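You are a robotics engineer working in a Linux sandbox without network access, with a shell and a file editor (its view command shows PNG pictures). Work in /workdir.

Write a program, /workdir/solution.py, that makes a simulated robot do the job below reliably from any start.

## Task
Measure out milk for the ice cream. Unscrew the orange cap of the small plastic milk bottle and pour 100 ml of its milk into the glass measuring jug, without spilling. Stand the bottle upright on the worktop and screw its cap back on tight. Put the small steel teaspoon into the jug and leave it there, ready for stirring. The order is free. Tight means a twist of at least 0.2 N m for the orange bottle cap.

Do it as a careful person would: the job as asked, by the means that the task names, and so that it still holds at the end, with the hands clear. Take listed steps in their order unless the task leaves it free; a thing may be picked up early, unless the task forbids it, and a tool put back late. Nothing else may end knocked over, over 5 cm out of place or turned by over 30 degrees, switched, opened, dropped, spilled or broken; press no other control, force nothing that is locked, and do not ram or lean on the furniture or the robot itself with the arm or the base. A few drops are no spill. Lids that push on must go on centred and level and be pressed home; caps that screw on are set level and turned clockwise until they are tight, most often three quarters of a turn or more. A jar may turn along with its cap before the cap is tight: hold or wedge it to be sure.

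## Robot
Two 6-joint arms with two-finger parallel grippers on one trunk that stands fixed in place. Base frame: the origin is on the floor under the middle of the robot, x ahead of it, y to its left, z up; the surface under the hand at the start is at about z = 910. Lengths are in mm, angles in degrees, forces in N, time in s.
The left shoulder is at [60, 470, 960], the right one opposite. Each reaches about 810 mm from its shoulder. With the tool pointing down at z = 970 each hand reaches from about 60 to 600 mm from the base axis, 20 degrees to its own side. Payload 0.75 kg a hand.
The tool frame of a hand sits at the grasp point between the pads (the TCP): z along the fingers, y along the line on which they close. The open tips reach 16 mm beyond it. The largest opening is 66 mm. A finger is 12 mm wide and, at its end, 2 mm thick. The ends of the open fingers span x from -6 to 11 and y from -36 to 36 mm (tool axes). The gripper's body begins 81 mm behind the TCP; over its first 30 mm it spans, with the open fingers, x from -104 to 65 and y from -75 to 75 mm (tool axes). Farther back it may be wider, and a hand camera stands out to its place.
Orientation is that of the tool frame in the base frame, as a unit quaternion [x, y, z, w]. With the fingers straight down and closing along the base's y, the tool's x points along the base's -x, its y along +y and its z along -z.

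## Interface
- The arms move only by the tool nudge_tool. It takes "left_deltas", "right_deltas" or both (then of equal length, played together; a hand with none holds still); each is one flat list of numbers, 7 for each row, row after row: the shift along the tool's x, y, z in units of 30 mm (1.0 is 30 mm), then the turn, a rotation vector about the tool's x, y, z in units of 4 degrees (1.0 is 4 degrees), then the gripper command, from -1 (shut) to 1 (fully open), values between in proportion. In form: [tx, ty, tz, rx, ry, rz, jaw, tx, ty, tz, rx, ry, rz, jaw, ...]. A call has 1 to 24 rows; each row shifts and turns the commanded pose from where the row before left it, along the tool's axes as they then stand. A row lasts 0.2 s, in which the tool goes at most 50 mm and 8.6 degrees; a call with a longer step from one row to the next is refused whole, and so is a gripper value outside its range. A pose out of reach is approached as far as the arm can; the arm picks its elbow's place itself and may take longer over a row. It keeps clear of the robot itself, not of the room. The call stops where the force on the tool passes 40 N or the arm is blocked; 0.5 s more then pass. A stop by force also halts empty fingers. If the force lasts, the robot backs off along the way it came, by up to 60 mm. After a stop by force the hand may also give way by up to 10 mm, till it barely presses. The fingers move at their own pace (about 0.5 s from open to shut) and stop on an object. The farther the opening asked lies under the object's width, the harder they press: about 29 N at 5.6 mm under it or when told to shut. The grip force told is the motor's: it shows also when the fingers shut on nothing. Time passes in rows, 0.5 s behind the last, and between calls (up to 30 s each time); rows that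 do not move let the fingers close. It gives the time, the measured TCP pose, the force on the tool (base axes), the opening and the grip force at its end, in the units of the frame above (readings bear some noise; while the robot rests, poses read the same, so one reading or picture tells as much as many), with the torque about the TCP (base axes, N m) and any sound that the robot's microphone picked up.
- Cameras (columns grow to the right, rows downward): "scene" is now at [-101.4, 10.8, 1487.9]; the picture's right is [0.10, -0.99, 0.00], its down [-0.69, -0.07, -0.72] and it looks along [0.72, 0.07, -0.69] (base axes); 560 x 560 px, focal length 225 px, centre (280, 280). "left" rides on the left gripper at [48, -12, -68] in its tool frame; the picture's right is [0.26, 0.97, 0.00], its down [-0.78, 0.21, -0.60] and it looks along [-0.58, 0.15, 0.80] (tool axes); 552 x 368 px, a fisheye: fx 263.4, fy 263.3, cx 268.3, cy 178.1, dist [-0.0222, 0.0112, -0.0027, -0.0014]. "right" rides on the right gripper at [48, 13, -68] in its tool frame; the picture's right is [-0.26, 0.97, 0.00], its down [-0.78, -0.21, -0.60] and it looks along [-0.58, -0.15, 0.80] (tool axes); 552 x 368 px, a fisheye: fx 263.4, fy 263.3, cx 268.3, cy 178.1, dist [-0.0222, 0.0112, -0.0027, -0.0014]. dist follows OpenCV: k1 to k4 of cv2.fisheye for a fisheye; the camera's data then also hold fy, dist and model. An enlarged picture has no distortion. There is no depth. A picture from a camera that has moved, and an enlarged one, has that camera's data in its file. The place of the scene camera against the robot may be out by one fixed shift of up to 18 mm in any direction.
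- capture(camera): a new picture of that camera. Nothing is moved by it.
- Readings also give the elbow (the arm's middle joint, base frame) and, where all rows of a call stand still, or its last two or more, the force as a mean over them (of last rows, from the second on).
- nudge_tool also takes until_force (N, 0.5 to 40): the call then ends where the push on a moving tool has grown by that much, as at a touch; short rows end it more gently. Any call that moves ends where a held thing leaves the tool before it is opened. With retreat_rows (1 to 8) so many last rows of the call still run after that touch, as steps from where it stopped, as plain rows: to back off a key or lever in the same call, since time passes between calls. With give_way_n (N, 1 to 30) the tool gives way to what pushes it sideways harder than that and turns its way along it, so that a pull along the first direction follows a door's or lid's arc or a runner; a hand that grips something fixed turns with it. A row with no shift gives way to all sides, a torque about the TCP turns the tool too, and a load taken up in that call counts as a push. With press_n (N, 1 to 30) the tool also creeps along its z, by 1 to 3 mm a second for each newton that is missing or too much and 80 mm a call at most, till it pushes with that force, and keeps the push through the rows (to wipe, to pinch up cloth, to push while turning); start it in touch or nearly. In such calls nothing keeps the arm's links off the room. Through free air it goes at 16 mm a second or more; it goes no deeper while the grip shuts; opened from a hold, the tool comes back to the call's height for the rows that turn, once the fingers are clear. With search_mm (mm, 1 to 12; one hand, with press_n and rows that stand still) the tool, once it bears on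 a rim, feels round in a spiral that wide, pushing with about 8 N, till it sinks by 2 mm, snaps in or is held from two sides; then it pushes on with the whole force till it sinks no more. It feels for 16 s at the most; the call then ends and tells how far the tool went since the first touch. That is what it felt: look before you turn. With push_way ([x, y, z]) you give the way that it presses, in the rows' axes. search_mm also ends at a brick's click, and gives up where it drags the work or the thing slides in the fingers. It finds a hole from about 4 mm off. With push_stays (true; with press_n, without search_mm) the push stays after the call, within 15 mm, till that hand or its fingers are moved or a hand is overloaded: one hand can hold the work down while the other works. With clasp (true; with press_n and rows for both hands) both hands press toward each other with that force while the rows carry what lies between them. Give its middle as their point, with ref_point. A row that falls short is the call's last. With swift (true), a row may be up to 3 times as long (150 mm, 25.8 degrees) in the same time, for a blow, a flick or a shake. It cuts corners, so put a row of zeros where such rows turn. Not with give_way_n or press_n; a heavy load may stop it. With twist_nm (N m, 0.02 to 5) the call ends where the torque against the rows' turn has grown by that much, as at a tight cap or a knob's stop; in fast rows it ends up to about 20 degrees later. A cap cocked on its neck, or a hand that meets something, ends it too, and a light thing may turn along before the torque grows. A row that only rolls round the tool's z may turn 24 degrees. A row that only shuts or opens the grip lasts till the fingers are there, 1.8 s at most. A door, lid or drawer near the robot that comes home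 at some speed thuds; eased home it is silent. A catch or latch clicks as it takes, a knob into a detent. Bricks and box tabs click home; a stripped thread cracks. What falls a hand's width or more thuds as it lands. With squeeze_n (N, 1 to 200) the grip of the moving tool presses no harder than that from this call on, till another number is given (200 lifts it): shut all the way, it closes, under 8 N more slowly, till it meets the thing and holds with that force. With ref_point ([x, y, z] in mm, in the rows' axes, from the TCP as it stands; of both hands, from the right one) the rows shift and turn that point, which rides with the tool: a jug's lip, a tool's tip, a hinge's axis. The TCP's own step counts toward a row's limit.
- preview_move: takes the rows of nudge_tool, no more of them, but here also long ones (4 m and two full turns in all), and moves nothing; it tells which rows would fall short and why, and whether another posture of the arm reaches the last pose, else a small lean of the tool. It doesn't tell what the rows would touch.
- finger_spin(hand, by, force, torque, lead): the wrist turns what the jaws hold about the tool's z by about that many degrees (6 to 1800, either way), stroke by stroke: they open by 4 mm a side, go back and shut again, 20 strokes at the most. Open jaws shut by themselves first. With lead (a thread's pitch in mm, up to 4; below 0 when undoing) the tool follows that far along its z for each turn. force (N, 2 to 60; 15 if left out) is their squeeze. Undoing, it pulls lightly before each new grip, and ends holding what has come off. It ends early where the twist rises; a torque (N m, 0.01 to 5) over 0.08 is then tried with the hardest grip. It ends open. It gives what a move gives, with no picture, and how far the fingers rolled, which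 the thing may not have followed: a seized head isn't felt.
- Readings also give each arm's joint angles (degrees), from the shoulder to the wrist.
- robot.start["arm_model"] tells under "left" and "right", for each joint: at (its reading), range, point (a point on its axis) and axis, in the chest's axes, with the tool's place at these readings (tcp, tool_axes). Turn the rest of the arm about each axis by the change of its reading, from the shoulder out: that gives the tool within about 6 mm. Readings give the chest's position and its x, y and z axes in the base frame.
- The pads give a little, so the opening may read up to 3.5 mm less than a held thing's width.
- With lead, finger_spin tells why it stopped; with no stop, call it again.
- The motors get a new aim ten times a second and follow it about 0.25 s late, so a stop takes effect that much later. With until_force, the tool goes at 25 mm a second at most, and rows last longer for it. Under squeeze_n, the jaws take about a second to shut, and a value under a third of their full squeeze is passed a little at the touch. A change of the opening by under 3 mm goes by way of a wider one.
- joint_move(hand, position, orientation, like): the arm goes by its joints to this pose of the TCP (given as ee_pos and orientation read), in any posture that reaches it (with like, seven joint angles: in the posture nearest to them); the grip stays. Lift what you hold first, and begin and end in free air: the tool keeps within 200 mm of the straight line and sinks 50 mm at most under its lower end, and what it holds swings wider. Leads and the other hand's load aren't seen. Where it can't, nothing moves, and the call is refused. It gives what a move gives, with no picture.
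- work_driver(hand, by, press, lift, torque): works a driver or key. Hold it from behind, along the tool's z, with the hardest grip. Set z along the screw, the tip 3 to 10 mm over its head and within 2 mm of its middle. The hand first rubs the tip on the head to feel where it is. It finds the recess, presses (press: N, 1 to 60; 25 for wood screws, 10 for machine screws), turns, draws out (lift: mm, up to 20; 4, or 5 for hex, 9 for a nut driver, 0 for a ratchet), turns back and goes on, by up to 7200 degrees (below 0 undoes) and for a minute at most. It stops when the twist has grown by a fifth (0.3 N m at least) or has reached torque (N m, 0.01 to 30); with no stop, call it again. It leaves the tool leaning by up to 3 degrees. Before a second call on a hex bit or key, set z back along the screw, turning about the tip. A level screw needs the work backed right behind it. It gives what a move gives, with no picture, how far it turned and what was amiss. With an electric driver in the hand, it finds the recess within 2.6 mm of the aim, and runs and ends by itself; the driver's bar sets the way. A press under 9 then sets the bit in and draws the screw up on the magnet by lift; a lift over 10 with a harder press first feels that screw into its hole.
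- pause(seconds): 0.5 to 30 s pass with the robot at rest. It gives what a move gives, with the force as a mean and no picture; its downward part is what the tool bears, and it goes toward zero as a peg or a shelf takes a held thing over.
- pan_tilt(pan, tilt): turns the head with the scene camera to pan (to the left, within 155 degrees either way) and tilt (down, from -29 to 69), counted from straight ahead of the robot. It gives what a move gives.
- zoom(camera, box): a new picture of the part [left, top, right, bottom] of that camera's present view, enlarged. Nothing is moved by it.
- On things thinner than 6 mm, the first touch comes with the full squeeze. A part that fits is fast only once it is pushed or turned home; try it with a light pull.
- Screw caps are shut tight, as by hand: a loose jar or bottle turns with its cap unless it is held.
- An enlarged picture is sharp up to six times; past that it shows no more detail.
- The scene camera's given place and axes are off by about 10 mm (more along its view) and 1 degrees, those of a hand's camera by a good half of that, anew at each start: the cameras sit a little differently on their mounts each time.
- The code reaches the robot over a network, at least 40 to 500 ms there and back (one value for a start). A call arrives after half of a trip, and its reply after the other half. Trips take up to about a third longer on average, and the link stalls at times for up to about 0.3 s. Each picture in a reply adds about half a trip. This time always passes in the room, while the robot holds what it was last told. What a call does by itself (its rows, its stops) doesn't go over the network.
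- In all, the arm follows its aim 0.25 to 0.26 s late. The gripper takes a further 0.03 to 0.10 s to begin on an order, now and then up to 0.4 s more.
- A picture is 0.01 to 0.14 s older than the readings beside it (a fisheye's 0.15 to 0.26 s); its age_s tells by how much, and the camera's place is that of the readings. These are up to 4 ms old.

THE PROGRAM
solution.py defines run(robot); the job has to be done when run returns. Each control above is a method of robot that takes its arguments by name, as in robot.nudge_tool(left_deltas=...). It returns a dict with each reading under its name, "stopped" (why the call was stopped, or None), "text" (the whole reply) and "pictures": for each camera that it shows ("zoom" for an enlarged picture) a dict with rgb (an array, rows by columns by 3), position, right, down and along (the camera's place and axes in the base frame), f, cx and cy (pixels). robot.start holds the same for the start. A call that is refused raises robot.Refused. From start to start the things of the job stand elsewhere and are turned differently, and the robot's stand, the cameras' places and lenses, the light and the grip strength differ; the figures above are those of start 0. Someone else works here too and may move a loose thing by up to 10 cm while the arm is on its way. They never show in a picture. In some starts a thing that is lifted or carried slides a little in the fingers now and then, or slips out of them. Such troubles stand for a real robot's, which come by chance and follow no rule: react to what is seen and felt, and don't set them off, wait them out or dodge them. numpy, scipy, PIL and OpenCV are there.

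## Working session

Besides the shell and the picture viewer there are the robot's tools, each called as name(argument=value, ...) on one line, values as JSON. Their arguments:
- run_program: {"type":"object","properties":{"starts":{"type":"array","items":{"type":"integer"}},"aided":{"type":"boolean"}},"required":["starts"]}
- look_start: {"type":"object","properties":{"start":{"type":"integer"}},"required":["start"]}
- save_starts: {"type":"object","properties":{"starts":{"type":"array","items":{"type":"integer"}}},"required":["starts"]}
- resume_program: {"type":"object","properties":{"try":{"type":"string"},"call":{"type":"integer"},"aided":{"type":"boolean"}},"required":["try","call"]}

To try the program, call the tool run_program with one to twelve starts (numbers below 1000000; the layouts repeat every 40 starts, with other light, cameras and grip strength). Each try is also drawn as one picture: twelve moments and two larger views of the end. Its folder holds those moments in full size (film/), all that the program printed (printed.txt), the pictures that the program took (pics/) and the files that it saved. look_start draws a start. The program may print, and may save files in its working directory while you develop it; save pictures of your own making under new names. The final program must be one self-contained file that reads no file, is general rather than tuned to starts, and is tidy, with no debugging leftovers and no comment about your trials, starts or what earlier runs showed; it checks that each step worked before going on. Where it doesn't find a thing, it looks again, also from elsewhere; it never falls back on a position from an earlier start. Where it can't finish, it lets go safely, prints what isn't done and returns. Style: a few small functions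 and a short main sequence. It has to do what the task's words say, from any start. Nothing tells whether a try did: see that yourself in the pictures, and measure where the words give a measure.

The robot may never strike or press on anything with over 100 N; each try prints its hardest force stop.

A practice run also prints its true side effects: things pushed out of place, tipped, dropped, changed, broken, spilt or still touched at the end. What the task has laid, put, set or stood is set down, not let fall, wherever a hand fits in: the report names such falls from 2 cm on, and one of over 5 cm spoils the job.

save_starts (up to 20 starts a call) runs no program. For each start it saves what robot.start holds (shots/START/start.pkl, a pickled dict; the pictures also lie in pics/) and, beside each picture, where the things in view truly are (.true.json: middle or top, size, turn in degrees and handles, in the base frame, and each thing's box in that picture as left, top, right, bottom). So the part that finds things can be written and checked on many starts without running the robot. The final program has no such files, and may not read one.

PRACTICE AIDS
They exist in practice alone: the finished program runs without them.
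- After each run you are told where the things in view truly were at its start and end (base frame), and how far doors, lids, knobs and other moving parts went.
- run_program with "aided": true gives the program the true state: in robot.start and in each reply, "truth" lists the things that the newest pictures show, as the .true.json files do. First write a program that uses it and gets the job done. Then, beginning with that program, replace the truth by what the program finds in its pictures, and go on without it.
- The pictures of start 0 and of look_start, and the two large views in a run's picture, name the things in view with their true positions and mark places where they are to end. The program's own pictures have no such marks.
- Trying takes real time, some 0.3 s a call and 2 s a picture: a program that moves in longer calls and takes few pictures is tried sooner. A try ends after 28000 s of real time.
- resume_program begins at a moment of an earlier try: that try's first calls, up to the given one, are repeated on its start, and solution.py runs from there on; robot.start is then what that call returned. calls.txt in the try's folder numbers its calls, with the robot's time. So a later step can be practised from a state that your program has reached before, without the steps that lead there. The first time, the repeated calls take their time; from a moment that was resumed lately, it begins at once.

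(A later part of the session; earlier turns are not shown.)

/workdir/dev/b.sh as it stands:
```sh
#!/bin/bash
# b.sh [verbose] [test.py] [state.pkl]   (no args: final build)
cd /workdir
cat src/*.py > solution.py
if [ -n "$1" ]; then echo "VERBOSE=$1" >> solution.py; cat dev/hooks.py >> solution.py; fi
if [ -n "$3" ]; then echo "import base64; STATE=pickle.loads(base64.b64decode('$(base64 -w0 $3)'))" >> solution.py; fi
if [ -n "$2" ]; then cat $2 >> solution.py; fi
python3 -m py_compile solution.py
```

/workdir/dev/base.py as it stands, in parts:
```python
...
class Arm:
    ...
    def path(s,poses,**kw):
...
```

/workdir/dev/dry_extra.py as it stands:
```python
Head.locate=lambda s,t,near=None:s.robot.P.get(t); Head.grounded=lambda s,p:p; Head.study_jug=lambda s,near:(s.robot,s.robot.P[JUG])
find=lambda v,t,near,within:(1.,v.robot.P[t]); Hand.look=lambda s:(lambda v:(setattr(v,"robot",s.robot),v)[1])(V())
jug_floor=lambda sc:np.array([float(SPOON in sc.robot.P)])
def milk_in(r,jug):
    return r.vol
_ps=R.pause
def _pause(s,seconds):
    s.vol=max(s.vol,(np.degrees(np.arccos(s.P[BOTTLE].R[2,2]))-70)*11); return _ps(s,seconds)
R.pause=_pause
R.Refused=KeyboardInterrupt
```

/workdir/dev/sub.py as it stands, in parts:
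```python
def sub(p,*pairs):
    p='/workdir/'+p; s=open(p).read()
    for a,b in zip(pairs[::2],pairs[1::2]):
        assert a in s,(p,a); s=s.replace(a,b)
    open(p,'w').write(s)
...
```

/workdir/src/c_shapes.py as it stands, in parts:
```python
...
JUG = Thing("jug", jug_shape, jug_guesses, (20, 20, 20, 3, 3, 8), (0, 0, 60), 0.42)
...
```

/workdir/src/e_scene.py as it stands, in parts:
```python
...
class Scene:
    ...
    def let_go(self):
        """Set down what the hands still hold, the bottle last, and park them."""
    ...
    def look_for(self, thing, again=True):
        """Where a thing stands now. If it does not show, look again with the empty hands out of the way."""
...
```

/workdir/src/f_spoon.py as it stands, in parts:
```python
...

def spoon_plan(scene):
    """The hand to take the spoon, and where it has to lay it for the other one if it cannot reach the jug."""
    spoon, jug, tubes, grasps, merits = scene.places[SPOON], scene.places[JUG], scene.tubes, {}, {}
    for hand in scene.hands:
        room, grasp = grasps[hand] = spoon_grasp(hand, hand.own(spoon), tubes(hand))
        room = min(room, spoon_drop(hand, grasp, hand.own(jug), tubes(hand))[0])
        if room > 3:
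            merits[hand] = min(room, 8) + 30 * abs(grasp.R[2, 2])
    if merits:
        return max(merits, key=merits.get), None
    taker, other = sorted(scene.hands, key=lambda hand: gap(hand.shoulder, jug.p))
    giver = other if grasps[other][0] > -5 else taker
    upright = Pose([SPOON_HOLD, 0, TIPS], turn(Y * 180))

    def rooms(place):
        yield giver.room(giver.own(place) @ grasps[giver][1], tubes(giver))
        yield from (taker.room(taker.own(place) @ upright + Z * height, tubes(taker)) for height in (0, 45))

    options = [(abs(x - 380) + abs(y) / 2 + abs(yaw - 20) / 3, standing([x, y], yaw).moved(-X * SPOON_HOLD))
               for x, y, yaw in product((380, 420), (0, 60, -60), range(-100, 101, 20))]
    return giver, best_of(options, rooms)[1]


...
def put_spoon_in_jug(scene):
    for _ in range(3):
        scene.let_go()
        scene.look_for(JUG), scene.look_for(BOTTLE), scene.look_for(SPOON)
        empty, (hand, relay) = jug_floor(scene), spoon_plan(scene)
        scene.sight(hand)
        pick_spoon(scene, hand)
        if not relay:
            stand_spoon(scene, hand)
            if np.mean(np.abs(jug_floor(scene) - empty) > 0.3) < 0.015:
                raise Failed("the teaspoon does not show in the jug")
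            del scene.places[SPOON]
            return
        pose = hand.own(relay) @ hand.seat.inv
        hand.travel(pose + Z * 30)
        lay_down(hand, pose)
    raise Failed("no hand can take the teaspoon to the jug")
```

```bash
cd /workdir; cat dev/sub.py; cat dev/hooks.py; cat dev/lastjug.py; cat dev/dry.py
```

```text
def sub(p,*pairs):
    p='/workdir/'+p; s=open(p).read()
    for a,b in zip(pairs[::2],pairs[1::2]):
        assert a in s,(p,a); s=s.replace(a,b)
    open(p,'w').write(s)
def cut(p,a,b,new):
    p='/workdir/'+p; s=open(p).read(); i=s.index(a); j=s.index(b,i) if b else len(s)
    open(p,'w').write(s[:i]+new+s[j:])

# ======== dev hooks ========
import pickle, traceback
np.set_printoptions(precision=1,suppress=True,linewidth=200)
VERBOSE=globals().get('VERBOSE',0); _S={'t':0,'n':0,'calls':0,'truth':{}}; _out=open('log.txt','w')
def log(*a,v=1):
    print(f"{_S['t']:6.1f}#{_S['calls']}",*a,file=_out,flush=True)
    if v<=VERBOSE: print(f"{_S['t']:5.0f}",*a)
class Spy:
    def __init__(s,r): s._r=r; s.start=r.start; s.Refused=r.Refused; s._note(r.start)
    def _note(s,r):
        if 'time' in r: _S['t']=r['time']; _S['last']=r
        _S['truth'].update({t['name']:t for t in r.get('truth',[])})
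    def __getattr__(s,n):
        f=getattr(s._r,n)
        def g(**k):
            _S['calls']+=1; r=f(**k); s._note(r)
            if r.get("stopped"): log("STOPPED",r["stopped"][:110],v=int("torque" in r["stopped"]))
            extra=[l for l in r['text'].split('\n') if l and not l.startswith(('left_','right_','chest','head','time')) and 'allow a turn' not in l and not l.startswith(('stops so far','stopped in'))]
            if extra and n in('nudge_tool','pause'): log('TEXT',extra)
            return r
        return g
def _draw(v,shape,p,name):
    im=cv2.resize(v.rgb,None,fx=2,fy=2,interpolation=cv2.INTER_CUBIC)
    if p is not None:
        for e in shape(p.inv@v.camera.p):
            for u in v.project(p@e.points)*2: cv2.circle(im,tuple(np.clip(np.nan_to_num(u),-9999,9999).astype(int)),1,(255,0,255),-1)
    cv2.imwrite(f"f{_S['calls']:03d}_{name}.jpg",im[...,::-1])
    pickle.dump((v.camera.p,v.camera.R,None if p is None else (p.p,p.R)),open(f"f{_S['calls']:03d}_{name}.pkl",'wb'))
def _p(p): return 'None' if p is None else f"{p.p} r{rotvec(p.R)}"
def _tr(*names): return ' '.join(f"{n[-6:]}:{t['centre']},{t['yaw']},{t['tilt']}" for n in names for t in [_S['truth'].get(n)] if t)
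_TN={'teaspoon':'teaspoon','jug':'glass measuring jug','bottle':'small milk bottle','cap':'orange bottle cap'}
def _wrap(owner,name,after):
    f=getattr(owner,name) if owner else globals().get(name)
    if f is None: return
    def g(*a,**k):
        r=f(*a,**k); after(r,*a,**k); return r
    setattr(owner,name,g) if owner else globals().__setitem__(name,g)
def _find(r,view,thing,near,within):
    log('find',thing.name,round(r[0],2),_p(r[1]),_tr(_TN.get(thing.name,'')),v=2); _draw(view,thing.shape,r[1],thing.name)
_wrap(None,'find',_find)
def _mv(r,h,*a,**k):
    L=_S['last']; log(h.name[0],f"p={h.pose.p} dp={h.pose.p-h.goal.p} dR={rotvec(h.pose.R@h.goal.R.T)} q={h.q.round().astype(int)} F={L[h.name+'_force']} M={L[h.name+'_moment']} w={h.width}",v=3)
_wrap(Hand,'follow',_mv)
_wrap(Hand,'grip',lambda r,h,j,**k:log(h.name[0],'grip',j,r,v=2))
_wrap(Hand,'learn',lambda r,h,*a,**k:log(h.name[0],'slack',h.slack,h.landmark,v=3))
_wrap(Hand,'touch_down',lambda r,h,p,*a,**k:log(h.name[0],'touch',r,h.pose.p-p.p,v=2))
def mark(name,**state):
    memo={}
    def dump(o):
        if isinstance(o,Spy): return ('robot',)
        if isinstance(o,Thing): return ('thing',o.name)
        if isinstance(o,View): return ('obj','View',{'camera':dump(o.camera),**{k:('raw',getattr(o,k)) for k in('f','centre','lens')},'rgb':('raw',np.zeros(o.rgb.shape[:2]+(0,)))})
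        if isinstance(o,(Pose,Hand,Scene,Head)): return ('obj',type(o).__name__,{k:dump(v) for k,v in o.__dict__.items()})
        if isinstance(o,tuple) and hasattr(o,'_fields'): return ('named',type(o).__name__,[dump(k) for k in o])
        if isinstance(o,(list,tuple)): return ('list',[dump(k) for k in o])
        if isinstance(o,dict): return ('dict',[(dump(k),dump(v)) for k,v in o.items()])
        return ('raw',o)
    pickle.dump({k:dump(v) for k,v in state.items()},open(name+'.pkl','wb')); log('MARK',name,_S['calls'],v=1)
Hand.laden=False
def restore(robot):
    def ld(o):
        if o[0]=='robot': return robot
        if o[0]=='thing': return {t.name:t for t in(SPOON,JUG,BOTTLE)}[o[1]]
        if o[0]=='list': return [ld(k) for k in o[1]]
        if o[0]=='named': return globals()[o[1]](*map(ld,o[2]))
        if o[0]=='dict': return {ld(k):ld(v) for k,v in o[1]}
        if o[0]=='obj':
            h=object.__new__(globals()[o[1]]); h.__dict__.update({k:ld(v) for k,v in o[2].items()}); return h
        return o[1]
    return {k:ld(v) for k,v in STATE.items()}
_run=globals().get('run')
def run(robot):
    try: (globals().get('test') or _run)(Spy(robot))
    except SystemError: pass
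    except Exception: log(traceback.format_exc(),v=9); log(traceback.format_exc()[-300:],v=0)
_wrap(None,'fit',lambda r,view,shape,guess,spread,*a,**k:(log('fit',shape.__name__,round(r[1],2),_p(r[0]),'d',r[0].p-guess.p,v=2),_draw(view,shape,r[0],shape.__name__)) if sys._getframe(2).f_code.co_name not in('find','jug_guesses','find_mount','<genexpr>') else 0)
import sys

_wrap(None,'check_seat',lambda r,h:log(h.name[0],'seat',r,h.width,_p(h.seat.inv@SIDE_GRIP.inv) if 0 else (h.seat.inv.p,rotvec(h.seat.inv.R@SIDE_GRIP.R.T)),_tr('small milk bottle'),v=1))
_wrap(None,'find_neck',lambda r,h,*a:log(h.name[0],'neck cap-neck',h.pose@h.seat@(Z*NECK)-r@(Z*NECK),'true',np.subtract(*[_S['truth'][n]['centre'] for n in('orange bottle cap','small milk bottle')])-Z*85 if len(_S['truth'])>2 else '',v=1))
_wrap(None,"set_cap_on",lambda r,h,b,a:log(h.name[0],'set_cap_on',r,(h.pose@h.seat).p-b.p,v=globals().get("CAPV",0)))
_wrap(None,'check_cap',lambda r,h,v:log(h.name[0],'capseat',h.width,h.seat@(Z*CAP_MIDDLE),_tr('orange bottle cap','small milk bottle'),v=1))
def _milk(r,view,jug):
    log('milk',round(r,1),_tr('small milk bottle'),v=1); _draw(view,lambda eye:[],jug,'milk')
    _S.setdefault('milk',[]).append(round(r))
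_wrap(None,'milk_in',_milk)
_wrap(None,'open_bottle',lambda r,scene,p,h:mark('m1',scene=scene,bottle=r))
_wrap(None,'pour_milk',lambda r,scene,h,g:(log('milk',_S['milk'],round(scene.tilt,1),v=0),mark('m2',scene=scene,grasp=g)))
def _jf(r,scene):
    if 'jf' in _S: log('jug floor change',np.mean(np.abs(r-_S['jf'])>.3).round(3),v=1)
    _S['jf']=r
_wrap(None,'jug_floor',_jf)
_wrap(None,'screw_on',lambda r,h,b:log('tight',_S['last'][h.name+'_moment'],v=0))
_wrap(None,'twist',lambda r,h,a,**k:log('twist',r and r[:30],h.q[5].round(),_S['last'][h.name+'_moment'],v=1))
_print=print
def print(*a,**k):
    if 'file' not in k and sys._getframe(1).f_code.co_name!='log': _print(f"{_S['t']:6.1f}#{_S['calls']} PRINT",*a,file=_out,flush=True)
    _print(*a,**k)
_wrap(None,'track',lambda r,view,thing,guess:(log('track',round(r[1],2),_p(r[0]),'d',r[0].p-guess.p,_tr('teaspoon'),v=1),_draw(view,thing.shape,r[0],'track')) if sys._getframe(2).f_code.co_name!='find' else 0)
import sys,glob,json,numpy as np
# last scene zoom before the cap is put back (looks at the jug), and the very last zoom (bottle)
jug=[];bot=[]
for d in sorted(glob.glob(sys.argv[1])):
    zs=sorted(glob.glob(d+'/pics/*_zoom.png'),key=lambda f:int(f.split('/')[-1].split('_')[0]))
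    sc=[f for f in zs if json.load(open(f[:-4]+'.json'))['position'][2]>1400]
    bot.append(sc[-1]); jug.append(sc[-2])
print(' '.join(jug)); print(' '.join(bot))
"""Dry run of the whole program on a perfect kinematic robot with perfect perception: python errors, path clearances."""
exec(open('/workdir/dev/mock.py').read().split("if __name__")[0])
import traceback
class R:
    Refused=Exception
    def __init__(s,n,rng=None):
        sc,T=mk(n); s.P=dict(sc.places); s.pot=standing(T['quartz worktop']['top']).p+[31,506,0] if 'quartz worktop' in T else np.array([661,666,910.])
        if rng:
            for t in s.P:
                if rng.random()<.5:
                    for _ in range(50):
                        d=turn(Z*rng.uniform(0,360))@X*rng.uniform(30,100); q=s.P[t]+d
                        if 330<(q@t.middle)[0]<690 and all(gap(q@t.middle,s.P[o]@o.middle)>160 for o in s.P if o is not t): s.P[t]=q; break
        s.cmd={h:Pose([300,y,1158],pointing(0,90)) for h,y in(('left',470),('right',-470))}; s.at=dict(s.cmd); s.arm={'left':Arm(-1),'right':Arm(1)}
        s.w={h:66 for h in s.cmd}; s.held={h:None for h in s.cmd}; s.low={}; s.t=0; s.calls=0; s.cap=True; s.start=s.reply(); s.vol=0
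    def reply(s,stopped=None):
        r={'stopped':stopped,'pictures':{'left':None,'right':None},'text':''}
        for h,p in s.at.items(): r.update({h+'_ee_pos':p.p,h+'_orientation':Rotation.from_matrix(p.R).as_quat(),h+'_width':s.w[h],h+'_moment':[0,0,.45],h+'_force':[0,0,0]})
        return r
    def note(s,k,v):
        f=sys._getframe(2)
        while f.f_code.co_name in('send','follow','move','go','travel','grip','touch_down','nudge_tool','twist'): f=f.f_back
        if v<s.low.get(k,(99,))[0]: s.low[k]=(v,f.f_code.co_name)
    def pause(s,seconds): s.t+=seconds; return s.reply()
    def nudge_tool(s,left_deltas=None,right_deltas=None,twist_nm=None,**k):
        h='left' if left_deltas else 'right'; o='right' if left_deltas else 'left'; rows=np.reshape(left_deltas or right_deltas,(-1,7)); s.calls+=1; s.t+=.5; A=s.arm[h]
        assert len(rows)<=24
        for r in rows:
            assert np.linalg.norm(r[:3])*30<=50 and np.linalg.norm(r[3:6])*4<=8.6 and abs(r[6])<=1; s.t+=.2
            q0=A.joints(s.cmd[h]); p=s.cmd[h]=s.cmd[h].moved(r[:3]*30,r[3:6]*4); q=A.joints(p); s.note('jump',40-np.abs(q-q0).max())
            foot=(p@s.held[h][1]).p[2] if s.held[h] and s.held[h][0] is BOTTLE and (p@s.held[h][1]).R[2,2]>.9 else (p@(Z*16))[2]
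            if twist_nm and h in s.__dict__.get('tw',{}) and (s.tw.__setitem__(h,s.tw[h]+r[5]*4) or s.tw[h]>272): s.at[h]=p; s.cap=True; return s.reply('the torque grew')
            if twist_nm: s.__dict__.setdefault('tw',{h:0})
            p=s.at[h]=p+Z*max(910-foot,0)
            if r[6]>-1:
                s.w[h]=33*(1+r[6])
                if s.held[h] and s.held[h][0] is SPOON and gap(p.p,s.P[JUG].p)<70: s.P.pop(SPOON)
                s.held[h]=None
            elif not s.held[h]:
                s.w[h]=0
                if gap(p.p,s.P[BOTTLE].p)<8: s.w[h],s.held[h]=(58.7,(BOTTLE,p.inv@s.P[BOTTLE])) if p.p[2]<1000 else (38.7,('cap',None))
                elif SPOON in s.P and gap(p@(Z*16),s.P[SPOON]@(X*38))<14: s.w[h],s.held[h]=7,(SPOON,p.inv@s.P[SPOON])
            if s.held[h] and s.held[h][1]: s.P[s.held[h][0]]=p@s.held[h][1]
            J=s.P[JUG]; jt=[(J@(X*x),*z) for x,*z in((0,72,4,116),(76,0,12,116),(-95,0,12,106),(-114,0,12,106))]
            def balls(h):
                A=s.arm[h]; p=s.at[h]; return np.r_[p@HAND_BALLS[:,:3],np.linspace(p@(-Z*200),A.elbow(A.joints(p)),7)],np.r_[HAND_BALLS[:,3],[40]*7]
            def clear(b,rad,T): return min((np.hypot(*np.maximum([np.abs(gap(b,f)-r)-w,b[:,2]-910-H],0))-rad).min() for f,r,w,H in T)
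            b,rad=balls(h); s.note('jug',clear(b,rad,jt)); s.note('table',(b[2:,2]-rad[2:]-910).min()); s.note('pot',clear(b,rad,[(s.pot,0,125,165)]))
            B=s.P[BOTTLE]
            if not(s.held[h] and s.held[h][0] is BOTTLE): s.note('bottle',clear(b[2:],rad[2:],[(B.p,0,32,184)])); 
            else: bb=B@(Z*np.array([[31],[70],[110],[155]])); s.note('b-jug',clear(bb,31,jt)); s.note('b-pot',clear(bb,31,[(s.pot,0,125,135)]))
            c,rc=balls(o); s.note('arms',(np.linalg.norm(b[:,None]-c,axis=2)-rad[:,None]-rc).min())
            s.note('q',min((q-[-175,-104,30,-175,5,-175]).min(),([175,70,178,175,126,175]-q).min())+15)
        return s.reply()
class V:
    def __init__(s,*a): s.camera=Pose()
time.sleep=lambda t:0
Hand.find_mount=lambda s,p:Pose(); Hand.look=lambda s:V()
Hand.locate=lambda s,t,near,fresh=False:s.robot.P[t]
def _hi(s,robot): s.robot=robot; s.wide=V()
Head.__init__=_hi; Head.standing=lambda s,t,near=None:s.robot.P.get(t); Head.zoom=lambda s,*a,**k:V()
fit=lambda v,sh,g,*a,**k:(g,1.); zoom=lambda *a:V()
def sweep(v,sh,poses,*a):
    return {held_bottle_shape:poses[-10] if len(poses)>10 else None,held_cap_shape:poses[6*17+4] if len(poses)>106 else None}.get(sh) or poses[len(poses)//2]
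_in=Hand.__init__
def _hin(s,*a): _in(s,*a); s.lag*=0
Hand.__init__=_hin
log=lambda *a,**k:0; mark=log; _tr=lambda *a:''; _TN={}
if os.path.exists('/workdir/dev/dry_extra.py') if (os:=__import__('os')) else 0: exec(open('/workdir/dev/dry_extra.py').read())
if sys.argv[1]!='-': exec(open(sys.argv[1]).read())
for n in eval(sys.argv[2]):
    r=R(n%40,np.random.default_rng(n) if n>=40 else None)
    try: (globals().get('test') or run)(r); e=''
    except Exception: e=traceback.format_exc()[-330:]
    bad={k:f"{v[0]:.0f}@{v[1]}" for k,v in r.low.items() if v[0]<{'table':4,'jug':6,'bottle':10,'jump':15}.get(k,14)}
    if bad or e or n==0: print(n,r.calls,round(r.t),bad,e)
```

```bash
cd /workdir; cat > /tmp/e.py <<'EOF'
import sys; sys.path.insert(0,'/workdir/dev')
from sub import *
sub('src/f_spoon.py',
 'def spoon_plan(scene):\n    """The hand to take the spoon, and where it has to lay it for the other one if it cannot reach the jug."""',
 'def spoon_plan(scene, least):\n    """The hand to take the spoon, and where to lay it for the other one if neither has that room all the way."""',
 '        if room > 3:\n','        if room > least:\n',
 '    for _ in range(3):\n        scene.let_go()\n        scene.look_for(JUG), scene','    for least in (3, -4, -12):\n        scene.let_go()\n        scene.look_for(JUG), scene',
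 'spoon_plan(scene)\n','spoon_plan(scene, least)\n')
EOF
python3 /tmp/e.py; dev/b.sh 0; python3 dev/dry.py - "[0,30]"; grep -n "least" src/f_spoon.py
```

```text
The jug holds 96 ml.
All done.
0 133 340 {'arms': '13@screw_on'} 
The jug holds 96 ml.
All done.
30 157 373 {'arms': '13@screw_on'} 
31:def spoon_plan(scene, least):
37:        if room > least:
133:    for least in (3, -4, -12):
136:        empty, (hand, relay) = jug_floor(scene), spoon_plan(scene, least)
```

run_program(starts=[9030,4015,186,177,133,127,246,265,267,268,272,277], aided=true)

```text
start 9030: the program ran to its end; ended at 491 s after 275 calls; force stops 0; side effects: none; picture: runs/068_start9030/film.png
truly, at the start (base frame, mm): small milk bottle middle [608.0, -240.0, 1000.0], turned 154.0 degrees; glass measuring jug middle [626.0, -13.0, 968.0], turned -97.0 degrees; quartz worktop top [630.0, -140.0, 910.0], turned -90.0 degrees; teaspoon middle [448.0, 68.0, 917.0], turned -100.0 degrees; kitchen scale tare button middle [524.0, 680.0, 929.0], slid to -0.0 (shut 0.0, open 2.0); steel pot middle [661.0, 366.0, 1000.0], turned -64.0 degrees; orange bottle cap middle [608.0, -240.0, 1085.0], turned 154.0 degrees; top left drawer unit drawer middle [472.0, 522.0, 779.0], slid to 0.0 (shut 0.0, open 475.0); short wooden spoon middle [610.0, 612.0, 918.0], turned 0.0 degrees
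truly, at the end (base frame, mm): small milk bottle middle [339.0, 125.0, 1000.0], turned -166.0 degrees; glass measuring jug middle [626.0, -13.0, 968.0], turned -97.0 degrees; quartz worktop top [630.0, -140.0, 910.0], turned -90.0 degrees; teaspoon middle [626.0, -32.0, 957.0], turned -124.0 degrees; orange bottle cap middle [339.0, 125.0, 1085.0], turned -116.0 degrees; steel pot middle [661.0, 366.0, 1000.0], turned -64.0 degrees; black pot trivet middle [620.0, 450.0, 919.0], turned -90.0 degrees; top left drawer unit drawer middle [472.0, 522.0, 779.0], slid to 0.0 (shut 0.0, open 475.0); short wooden spoon middle [610.0, 612.0, 918.0], turned 0.0 degrees
truly, parts that move: kitchen scale tare button slides from 0 (shut) to 2 (open) mm: -0 at the start, -0 to -0 on the way, -0 at the end; top left drawer unit drawer slides from 0 (shut) to 475 (open) mm: 0 at the start, 0 to 0 on the way, 0 at the end; left base cupboard door turns from 0 (shut) to 108 (open) degrees: 0 at the start, 0 to 0 on the way, 0 at the end
  420 milk [0, 0, 0, 0, 0, 24, 58, 85, 103, 102] 78.3
The jug holds 102 ml.
  447 l set_cap_on True [1.7 0.1 3.3]
  466 tight [0.32, 0.32, 0.15]
All done.

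start 4015: the program ran to its end; ended at 470 s after 281 calls; force stops 0; side effects: none; picture: runs/068_start4015/film.png
truly, at the start (base frame, mm): small milk bottle middle [630.0, -294.0, 1000.0], turned -89.0 degrees; glass measuring jug middle [606.0, -120.0, 968.0], turned -111.0 degrees; quartz worktop top [680.0, -190.0, 910.0], turned -90.0 degrees; teaspoon middle [414.0, 29.0, 917.0], turned -163.0 degrees; orange bottle cap middle [630.0, -294.0, 1085.0], turned -89.0 degrees; kitchen scale tare button middle [574.0, 630.0, 929.0], slid to -0.0 (shut 0.0, open 2.0); steel pot middle [711.0, 316.0, 1000.0], turned -64.0 degrees; top left drawer unit drawer middle [522.0, 472.0, 779.0], slid to 0.0 (shut 0.0, open 475.0); black pot trivet middle [670.0, 400.0, 919.0], turned -90.0 degrees
truly, at the end (base frame, mm): small milk bottle middle [335.0, 140.0, 1000.0], turned -49.0 degrees; glass measuring jug middle [606.0, -120.0, 968.0], turned -111.0 degrees; quartz worktop top [680.0, -190.0, 910.0], turned -90.0 degrees; teaspoon middle [603.0, -144.0, 957.0], turned -176.0 degrees; orange bottle cap middle [335.0, 140.0, 1085.0], turned -1.0 degrees; steel pot middle [711.0, 316.0, 1000.0], turned -64.0 degrees; top left drawer unit drawer middle [522.0, 472.0, 779.0], slid to 0.0 (shut 0.0, open 475.0)
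truly, parts that move: kitchen scale tare button slides from 0 (shut) to 2 (open) mm: -0 at the start, -0 to -0 on the way, -0 at the end; top left drawer unit drawer slides from 0 (shut) to 475 (open) mm: 0 at the start, 0 to 0 on the way, 0 at the end; left base cupboard door turns from 0 (shut) to 108 (open) degrees: 0 at the start, 0 to 0 on the way, 0 at the end
  407 milk [0, 0, 0, 0, 0, 28, 63, 83, 88, 102, 101] 78.6
The jug holds 101 ml.
  426 l set_cap_on True [ 0.9 -3.6  4.1]
  445 tight [-0.14, -0.28, 0.07]
All done.

start 186: the program ran to its end; ended at 190 s after 132 calls; force stops 0; side effects: teaspoon on the floor; teaspoon was dropped, not set down; picture: runs/068_start186/film.png
truly, at the start (base frame, mm): small milk bottle middle [414.0, -201.0, 1000.0], turned -76.0 degrees; glass measuring jug middle [580.0, -64.0, 968.0], turned 11.0 degrees; quartz worktop top [630.0, -40.0, 910.0], turned -90.0 degrees; teaspoon middle [377.0, 169.0, 917.0], turned -104.0 degrees; orange bottle cap middle [414.0, -201.0, 1085.0], turned -76.0 degrees; steel pot middle [661.0, 466.0, 1000.0], turned -64.0 degrees; black pot trivet middle [620.0, 550.0, 919.0], turned -90.0 degrees; top left drawer unit drawer middle [472.0, 622.0, 779.0], slid to 0.0 (shut 0.0, open 475.0); kitchen scale tare button middle [524.0, 780.0, 929.0], slid to -0.0 (shut 0.0, open 2.0)
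truly, at the end (base frame, mm): small milk bottle middle [414.0, -201.0, 1000.0], turned -76.0 degrees; glass measuring jug middle [580.0, -64.0, 968.0], turned 11.0 degrees; quartz worktop top [630.0, -40.0, 910.0], turned -90.0 degrees; teaspoon middle [203.0, -172.0, 7.0], turned -121.0 degrees; orange bottle cap middle [414.0, -201.0, 1085.0], turned -76.0 degrees; steel pot middle [661.0, 466.0, 1000.0], turned -64.0 degrees; top left drawer unit drawer middle [472.0, 622.0, 779.0], slid to 0.0 (shut 0.0, open 475.0)
truly, parts that move: top left drawer unit drawer slides from 0 (shut) to 475 (open) mm: 0 at the start, 0 to 0 on the way, 0 at the end; kitchen scale tare button slides from 0 (shut) to 2 (open) mm: -0 at the start, -0 to -0 on the way, -0 at the end; left base cupboard door turns from 0 (shut) to 108 (open) degrees: 0 at the start, 0 to 0 on the way, 0 at the end
  108 STOPPED stopped in row 10 (right hand): the held thing left the tool; the commanded pose is now the measured one
Trying again, as the right hand lost its hold.
Trying again, as the teaspoon was not found.
Trying again, as the teaspoon was not found.
Giving up, as the teaspoon was not found.
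Trying again, as the teaspoon lies where the bottle has to stand.
Trying again, as the teaspoon lies where the bottle has to stand.
Trying again, as the teaspoon lies where the bottle has to stand.
Giving up, as the teaspoon lies where the bottle has to stand.
Not done: put the teaspoon into the jug; pour the milk; screw the cap back on.

start 177: the program ran to its end; ended at 433 s after 248 calls; force stops 0; side effects: none; picture: runs/068_start177/film.png
truly, at the start (base frame, mm): small milk bottle middle [598.0, -88.0, 1000.0], turned -168.0 degrees; glass measuring jug middle [591.0, 78.0, 968.0], turned 78.0 degrees; quartz worktop top [630.0, -40.0, 910.0], turned -90.0 degrees; teaspoon middle [410.0, 107.0, 917.0], turned -82.0 degrees; steel pot middle [661.0, 466.0, 1000.0], turned -64.0 degrees; top left drawer unit drawer middle [472.0, 622.0, 779.0], slid to 0.0 (shut 0.0, open 475.0)
truly, at the end (base frame, mm): small milk bottle middle [367.0, -147.0, 1000.0], turned -157.0 degrees; glass measuring jug middle [591.0, 78.0, 968.0], turned 78.0 degrees; quartz worktop top [630.0, -40.0, 910.0], turned -90.0 degrees; teaspoon middle [601.0, 98.0, 958.0], turned 129.0 degrees; orange bottle cap middle [367.0, -147.0, 1085.0], turned -114.0 degrees; steel pot middle [661.0, 466.0, 1000.0], turned -64.0 degrees; top left drawer unit drawer middle [472.0, 622.0, 779.0], slid to 0.0 (shut 0.0, open 475.0)
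truly, parts that move: top left drawer unit drawer slides from 0 (shut) to 475 (open) mm: 0 at the start, 0 to 0 on the way, 0 at the end; left base cupboard door turns from 0 (shut) to 108 (open) degrees: 0 at the start, 0 to 0 on the way, 0 at the end; kitchen scale tare button slides from 0 (shut) to 2 (open) mm: -0 at the start, -0 to -0 on the way, -0 at the end
  370 milk [0, 0, 0, 0, 0, 19, 54, 79, 91, 106, 104] 79.1
The jug holds 104 ml.
  392 r set_cap_on True [0.9 1.2 3.8]
  411 tight [0.22, -0.12, 0.63]
All done.

start 133: the program ran to its end; ended at 440 s after 254 calls; force stops 0; side effects: none; picture: runs/068_start133/film.png
truly, at the start (base frame, mm): small milk bottle middle [490.0, -119.0, 1000.0], turned -40.0 degrees; glass measuring jug middle [613.0, 58.0, 968.0], turned -104.0 degrees; quartz worktop top [630.0, -40.0, 910.0], turned -90.0 degrees; teaspoon middle [438.0, 11.0, 917.0], turned 45.0 degrees; steel pot middle [661.0, 466.0, 1000.0], turned -64.0 degrees; orange bottle cap middle [490.0, -119.0, 1085.0], turned -40.0 degrees; top left drawer unit drawer middle [472.0, 622.0, 779.0], slid to 0.0 (shut 0.0, open 475.0)
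truly, at the end (base frame, mm): small milk bottle middle [350.0, -145.0, 1000.0], turned -31.0 degrees; glass measuring jug middle [608.0, 59.0, 968.0], turned -106.0 degrees; quartz worktop top [630.0, -40.0, 910.0], turned -90.0 degrees; teaspoon middle [601.0, 28.0, 958.0], turned 125.0 degrees; orange bottle cap middle [350.0, -145.0, 1085.0], turned 17.0 degrees; steel pot middle [661.0, 466.0, 1000.0], turned -64.0 degrees; top left drawer unit drawer middle [472.0, 622.0, 779.0], slid to 0.0 (shut 0.0, open 475.0)
truly, parts that move: top left drawer unit drawer slides from 0 (shut) to 475 (open) mm: 0 at the start, 0 to 0 on the way, 0 at the end; kitchen scale tare button slides from 0 (shut) to 2 (open) mm: -0 at the start, -0 to -0 on the way, -0 at the end
  372 milk [0, 0, 0, 0, 0, 15, 52, 83, 94, 101, 100] 78.8
The jug holds 100 ml.
  399 r set_cap_on True [-0.1  0.7  4. ]
  417 tight [-0.02, 0.23, 0.5]
All done.

start 127: the program ran to its end; ended at 444 s after 261 calls; force stops 0; side effects: none; picture: runs/068_start127/film.png
truly, at the start (base frame, mm): small milk bottle middle [611.0, -198.0, 1000.0], turned -82.0 degrees; glass measuring jug middle [618.0, 79.0, 968.0], turned 84.0 degrees; quartz worktop top [630.0, 60.0, 910.0], turned -90.0 degrees; teaspoon middle [419.0, 202.0, 917.0], turned 110.0 degrees; steel pot middle [661.0, 566.0, 1000.0], turned -64.0 degrees; orange bottle cap middle [611.0, -198.0, 1085.0], turned -82.0 degrees; black pot trivet middle [620.0, 650.0, 919.0], turned -90.0 degrees; top right drawer unit drawer middle [472.0, -606.0, 779.0], slid to 0.0 (shut 0.0, open 475.0)
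truly, at the end (base frame, mm): small milk bottle middle [375.0, -150.0, 1000.0], turned -58.0 degrees; glass measuring jug middle [618.0, 79.0, 968.0], turned 84.0 degrees; quartz worktop top [630.0, 60.0, 910.0], turned -90.0 degrees; teaspoon middle [626.0, 99.0, 957.0], turned 127.0 degrees; orange bottle cap middle [375.0, -150.0, 1085.0], turned -12.0 degrees; steel pot middle [661.0, 566.0, 1000.0], turned -64.0 degrees; top right drawer unit drawer middle [472.0, -606.0, 779.0], slid to 0.0 (shut 0.0, open 475.0); black pot trivet middle [620.0, 650.0, 919.0], turned -90.0 degrees
truly, parts that move: top right drawer unit drawer slides from 0 (shut) to 475 (open) mm: 0 at the start, 0 to 0 on the way, 0 at the end
  372 milk [0, 0, 0, 0, 0, 25, 59, 84, 89, 102, 100] 78.7
The jug holds 100 ml.
  403 r set_cap_on True [-0.2  2.5  4.1]
  422 tight [-0.1, 0.01, 0.23]
All done.

start 246: the program ran to its end; ended at 515 s after 283 calls; force stops 0; side effects: none; picture: runs/068_start246/film.png
truly, at the start (base frame, mm): small milk bottle middle [414.0, -130.0, 1000.0], turned -128.0 degrees; glass measuring jug middle [607.0, 61.0, 968.0], turned -75.0 degrees; quartz worktop top [630.0, 10.0, 910.0], turned -90.0 degrees; teaspoon middle [443.0, 217.0, 917.0], turned -111.0 degrees; orange bottle cap middle [414.0, -130.0, 1085.0], turned -128.0 degrees; steel pot middle [661.0, 516.0, 1000.0], turned -64.0 degrees; black pot trivet middle [620.0, 600.0, 919.0], turned -90.0 degrees
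truly, at the end (base frame, mm): small milk bottle middle [347.0, -143.0, 1000.0], turned -111.0 degrees; glass measuring jug middle [607.0, 61.0, 968.0], turned -75.0 degrees; quartz worktop top [630.0, 10.0, 910.0], turned -90.0 degrees; teaspoon middle [617.0, 32.0, 957.0], turned 154.0 degrees; orange bottle cap middle [347.0, -143.0, 1085.0], turned -62.0 degrees; steel pot middle [661.0, 516.0, 1000.0], turned -64.0 degrees; black pot trivet middle [620.0, 600.0, 919.0], turned -90.0 degrees
truly, parts that move: left base cupboard door turns from 0 (shut) to 108 (open) degrees: 0 at the start, 0 to 0 on the way, 0 at the end; top left drawer unit drawer slides from 0 (shut) to 475 (open) mm: 0 at the start, 0 to 0 on the way, 0 at the end
   58 STOPPED stopped in row 1 (left hand): the held thing left the tool; the commanded pose is now the measured one
Trying again, as the teaspoon was not in the fingers.
  442 milk [0, 0, 0, 0, 0, 0, 49, 82, 99, 98] 78.9
The jug holds 98 ml.
  473 r set_cap_on True [2.8 2.5 3.3]
  492 tight [-0.03, -0.12, 0.54]
All done.

start 265: the program ran to its end; ended at 450 s after 249 calls; force stops 0; side effects: none; picture: runs/068_start265/film.png
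truly, at the start (base frame, mm): small milk bottle middle [597.0, -138.0, 1000.0], turned -32.0 degrees; glass measuring jug middle [626.0, 64.0, 968.0], turned -95.0 degrees; quartz worktop top [630.0, -40.0, 910.0], turned -90.0 degrees; teaspoon middle [404.0, 44.0, 917.0], turned 53.0 degrees; steel pot middle [661.0, 466.0, 1000.0], turned -64.0 degrees; black pot trivet middle [620.0, 550.0, 919.0], turned -90.0 degrees; top left drawer unit drawer middle [472.0, 622.0, 779.0], slid to 0.0 (shut 0.0, open 475.0); orange bottle cap middle [597.0, -138.0, 1085.0], turned -32.0 degrees
truly, at the end (base frame, mm): small milk bottle middle [352.0, -141.0, 1000.0], turned -14.0 degrees; glass measuring jug middle [624.0, 65.0, 968.0], turned -95.0 degrees; quartz worktop top [630.0, -40.0, 910.0], turned -90.0 degrees; teaspoon middle [627.0, 38.0, 957.0], turned 152.0 degrees; orange bottle cap middle [352.0, -141.0, 1085.0], turned 42.0 degrees; steel pot middle [661.0, 466.0, 1000.0], turned -64.0 degrees; black pot trivet middle [620.0, 550.0, 919.0], turned -90.0 degrees; top left drawer unit drawer middle [472.0, 622.0, 779.0], slid to 0.0 (shut 0.0, open 475.0)
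truly, parts that move: top left drawer unit drawer slides from 0 (shut) to 475 (open) mm: 0 at the start, 0 to 0 on the way, 0 at the end; left base cupboard door turns from 0 (shut) to 108 (open) degrees: 0 at the start, 0 to 0 on the way, 0 at the end; kitchen scale tare button slides from 0 (shut) to 2 (open) mm: -0 at the start, -0 to -0 on the way, -0 at the end
  390 milk [0, 0, 0, 0, 0, 0, 47, 80, 90, 96, 100, 99] 79.5
The jug holds 99 ml.
  409 r set_cap_on True [1.2 1.3 3.5]
  428 tight [0.17, 0.08, 0.63]
All done.

start 267: the program ran to its end; ended at 436 s after 234 calls; force stops 0; side effects: none; picture: runs/068_start267/film.png
truly, at the start (base frame, mm): small milk bottle middle [653.0, -325.0, 1000.0], turned 140.0 degrees; glass measuring jug middle [645.0, -82.0, 968.0], turned 92.0 degrees; quartz worktop top [630.0, -240.0, 910.0], turned -90.0 degrees; teaspoon middle [339.0, -199.0, 917.0], turned -65.0 degrees; kitchen scale tare button middle [524.0, 580.0, 929.0], slid to -0.0 (shut 0.0, open 2.0); steel pot middle [661.0, 266.0, 1000.0], turned -64.0 degrees; short wooden spoon middle [610.0, 512.0, 918.0], turned 0.0 degrees; top left drawer unit drawer middle [472.0, 422.0, 779.0], slid to 0.0 (shut 0.0, open 475.0); kitchen scale middle [610.0, 635.0, 919.0], turned -90.0 degrees; orange bottle cap middle [653.0, -325.0, 1085.0], turned 140.0 degrees
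truly, at the end (base frame, mm): small milk bottle middle [354.0, 133.0, 1000.0], turned -174.0 degrees; glass measuring jug middle [645.0, -82.0, 968.0], turned 92.0 degrees; quartz worktop top [630.0, -240.0, 910.0], turned -90.0 degrees; orange bottle cap middle [354.0, 133.0, 1085.0], turned -124.0 degrees; steel pot middle [661.0, 266.0, 1000.0], turned -64.0 degrees; short wooden spoon middle [610.0, 512.0, 918.0], turned 0.0 degrees; black pot trivet middle [620.0, 350.0, 919.0], turned -90.0 degrees; top left drawer unit drawer middle [472.0, 422.0, 779.0], slid to 0.0 (shut 0.0, open 475.0); kitchen scale middle [610.0, 635.0, 919.0], turned -90.0 degrees
truly, parts that move: kitchen scale tare button slides from 0 (shut) to 2 (open) mm: -0 at the start, -0 to -0 on the way, -0 at the end; top left drawer unit drawer slides from 0 (shut) to 475 (open) mm: 0 at the start, 0 to 0 on the way, 0 at the end; left base cupboard door turns from 0 (shut) to 108 (open) degrees: 0 at the start, 0 to 0 on the way, 0 at the end
  375 milk [0, 0, 0, 0, 0, 23, 65, 81, 99, 99] 78.2
The jug holds 99 ml.
  392 l set_cap_on True [ 0.8 -1.5  3.7]
  411 tight [0.21, 0.17, 0.62]
All done.

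start 268: the program ran to its end; ended at 500 s after 256 calls; force stops 0; side effects: none; picture: runs/068_start268/film.png
truly, at the start (base frame, mm): small milk bottle middle [600.0, -181.0, 1000.0], turned 178.0 degrees; glass measuring jug middle [607.0, 9.0, 968.0], turned -93.0 degrees; quartz worktop top [630.0, -140.0, 910.0], turned -90.0 degrees; teaspoon middle [367.0, -157.0, 917.0], turned -14.0 degrees; steel pot middle [661.0, 366.0, 1000.0], turned -64.0 degrees; top left drawer unit drawer middle [472.0, 522.0, 779.0], slid to 0.0 (shut 0.0, open 475.0); orange bottle cap middle [600.0, -181.0, 1085.0], turned 178.0 degrees; short wooden spoon middle [610.0, 612.0, 918.0], turned 0.0 degrees
truly, at the end (base frame, mm): small milk bottle middle [342.0, 138.0, 1000.0], turned -140.0 degrees; glass measuring jug middle [607.0, 9.0, 968.0], turned -93.0 degrees; quartz worktop top [630.0, -140.0, 910.0], turned -90.0 degrees; teaspoon middle [609.0, -11.0, 958.0], turned -127.0 degrees; orange bottle cap middle [342.0, 138.0, 1085.0], turned -86.0 degrees; kitchen scale tare button middle [524.0, 680.0, 929.0], slid to -0.0 (shut 0.0, open 2.0); steel pot middle [661.0, 366.0, 1000.0], turned -64.0 degrees; black pot trivet middle [620.0, 450.0, 919.0], turned -90.0 degrees; top left drawer unit drawer middle [472.0, 522.0, 779.0], slid to 0.0 (shut 0.0, open 475.0); short wooden spoon middle [610.0, 612.0, 918.0], turned 0.0 degrees
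truly, parts that move: top left drawer unit drawer slides from 0 (shut) to 475 (open) mm: 0 at the start, 0 to 0 on the way, 0 at the end; kitchen scale tare button slides from 0 (shut) to 2 (open) mm: -0 at the start, -0 to -0 on the way, -0 at the end
Trying again, as the bottle slid in the fingers.
Trying again, as the bottle slid in the fingers.
  433 milk [0, 0, 0, 0, 15, 18, 67, 90, 103, 103] 77.7
The jug holds 103 ml.
  453 l set_cap_on True [ 1.  -0.9  2.9]
  473 tight [0.48, 0.5, 0.52]
All done.

start 272: the program ran to its end; ended at 620 s after 293 calls; force stops 0; side effects: none; picture: runs/068_start272/film.png
truly, at the start (base frame, mm): small milk bottle middle [593.0, -358.0, 1000.0], turned -20.0 degrees; glass measuring jug middle [610.0, 19.0, 968.0], turned 97.0 degrees; quartz worktop top [630.0, -90.0, 910.0], turned -90.0 degrees; teaspoon middle [434.0, -114.0, 917.0], turned 130.0 degrees; steel pot middle [661.0, 416.0, 1000.0], turned -64.0 degrees; black pot trivet middle [620.0, 500.0, 919.0], turned -90.0 degrees; top left drawer unit drawer middle [472.0, 572.0, 779.0], slid to 0.0 (shut 0.0, open 475.0); short wooden spoon middle [610.0, 662.0, 918.0], turned 0.0 degrees
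truly, at the end (base frame, mm): small milk bottle middle [364.0, -151.0, 1000.0], turned 17.0 degrees; glass measuring jug middle [610.0, 19.0, 968.0], turned 97.0 degrees; quartz worktop top [630.0, -90.0, 910.0], turned -90.0 degrees; teaspoon middle [611.0, 39.0, 958.0], turned 132.0 degrees; orange bottle cap middle [364.0, -151.0, 1085.0], turned 63.0 degrees; steel pot middle [661.0, 416.0, 1000.0], turned -64.0 degrees; top left drawer unit drawer middle [472.0, 572.0, 779.0], slid to 0.0 (shut 0.0, open 475.0)
truly, parts that move: top left drawer unit drawer slides from 0 (shut) to 475 (open) mm: 0 at the start, 0 to 0 on the way, 0 at the end; left base cupboard door turns from 0 (shut) to 108 (open) degrees: 0 at the start, 0 to 0 on the way, 0 at the end; kitchen scale tare button slides from 0 (shut) to 2 (open) mm: -0 at the start, -0 to -0 on the way, -0 at the end
  538 milk [0, 0, 0, 0, 0, 0, 55, 80, 94, 94, 94, 109, 107] 79.2
The jug holds 107 ml.
  573 r set_cap_on True [-1.6  1.3  3.7]
  594 tight [0.35, -0.35, 0.57]
All done.

start 277: the program ran to its end; ended at 482 s after 255 calls; force stops 0; side effects: none; picture: runs/068_start277/film.png
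truly, at the start (base frame, mm): small milk bottle middle [599.0, -287.0, 1000.0], turned -12.0 degrees; glass measuring jug middle [610.0, 79.0, 968.0], turned -6.0 degrees; quartz worktop top [630.0, -40.0, 910.0], turned -90.0 degrees; teaspoon middle [362.0, -40.0, 917.0], turned -147.0 degrees; orange bottle cap middle [599.0, -287.0, 1085.0], turned -12.0 degrees; steel pot middle [661.0, 466.0, 1000.0], turned -64.0 degrees; black pot trivet middle [620.0, 550.0, 919.0], turned -90.0 degrees; top left drawer unit drawer middle [472.0, 622.0, 779.0], slid to 0.0 (shut 0.0, open 475.0)
truly, at the end (base frame, mm): small milk bottle middle [359.0, -148.0, 1000.0], turned 18.0 degrees; glass measuring jug middle [608.0, 83.0, 968.0], turned -11.0 degrees; quartz worktop top [630.0, -40.0, 910.0], turned -90.0 degrees; teaspoon middle [634.0, 73.0, 957.0], turned 100.0 degrees; orange bottle cap middle [359.0, -148.0, 1085.0], turned 67.0 degrees; steel pot middle [661.0, 466.0, 1000.0], turned -64.0 degrees; top left drawer unit drawer middle [472.0, 622.0, 779.0], slid to 0.0 (shut 0.0, open 475.0)
truly, parts that move: top left drawer unit drawer slides from 0 (shut) to 475 (open) mm: 0 at the start, 0 to 0 on the way, 0 at the end
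  410 milk [0, 0, 0, 0, 0, 0, 48, 81, 96, 101, 101] 79.1
The jug holds 101 ml.
  440 r set_cap_on True [1.4 1.6 4.3]
  459 tight [0.11, -0.29, 0.44]
All done.
```

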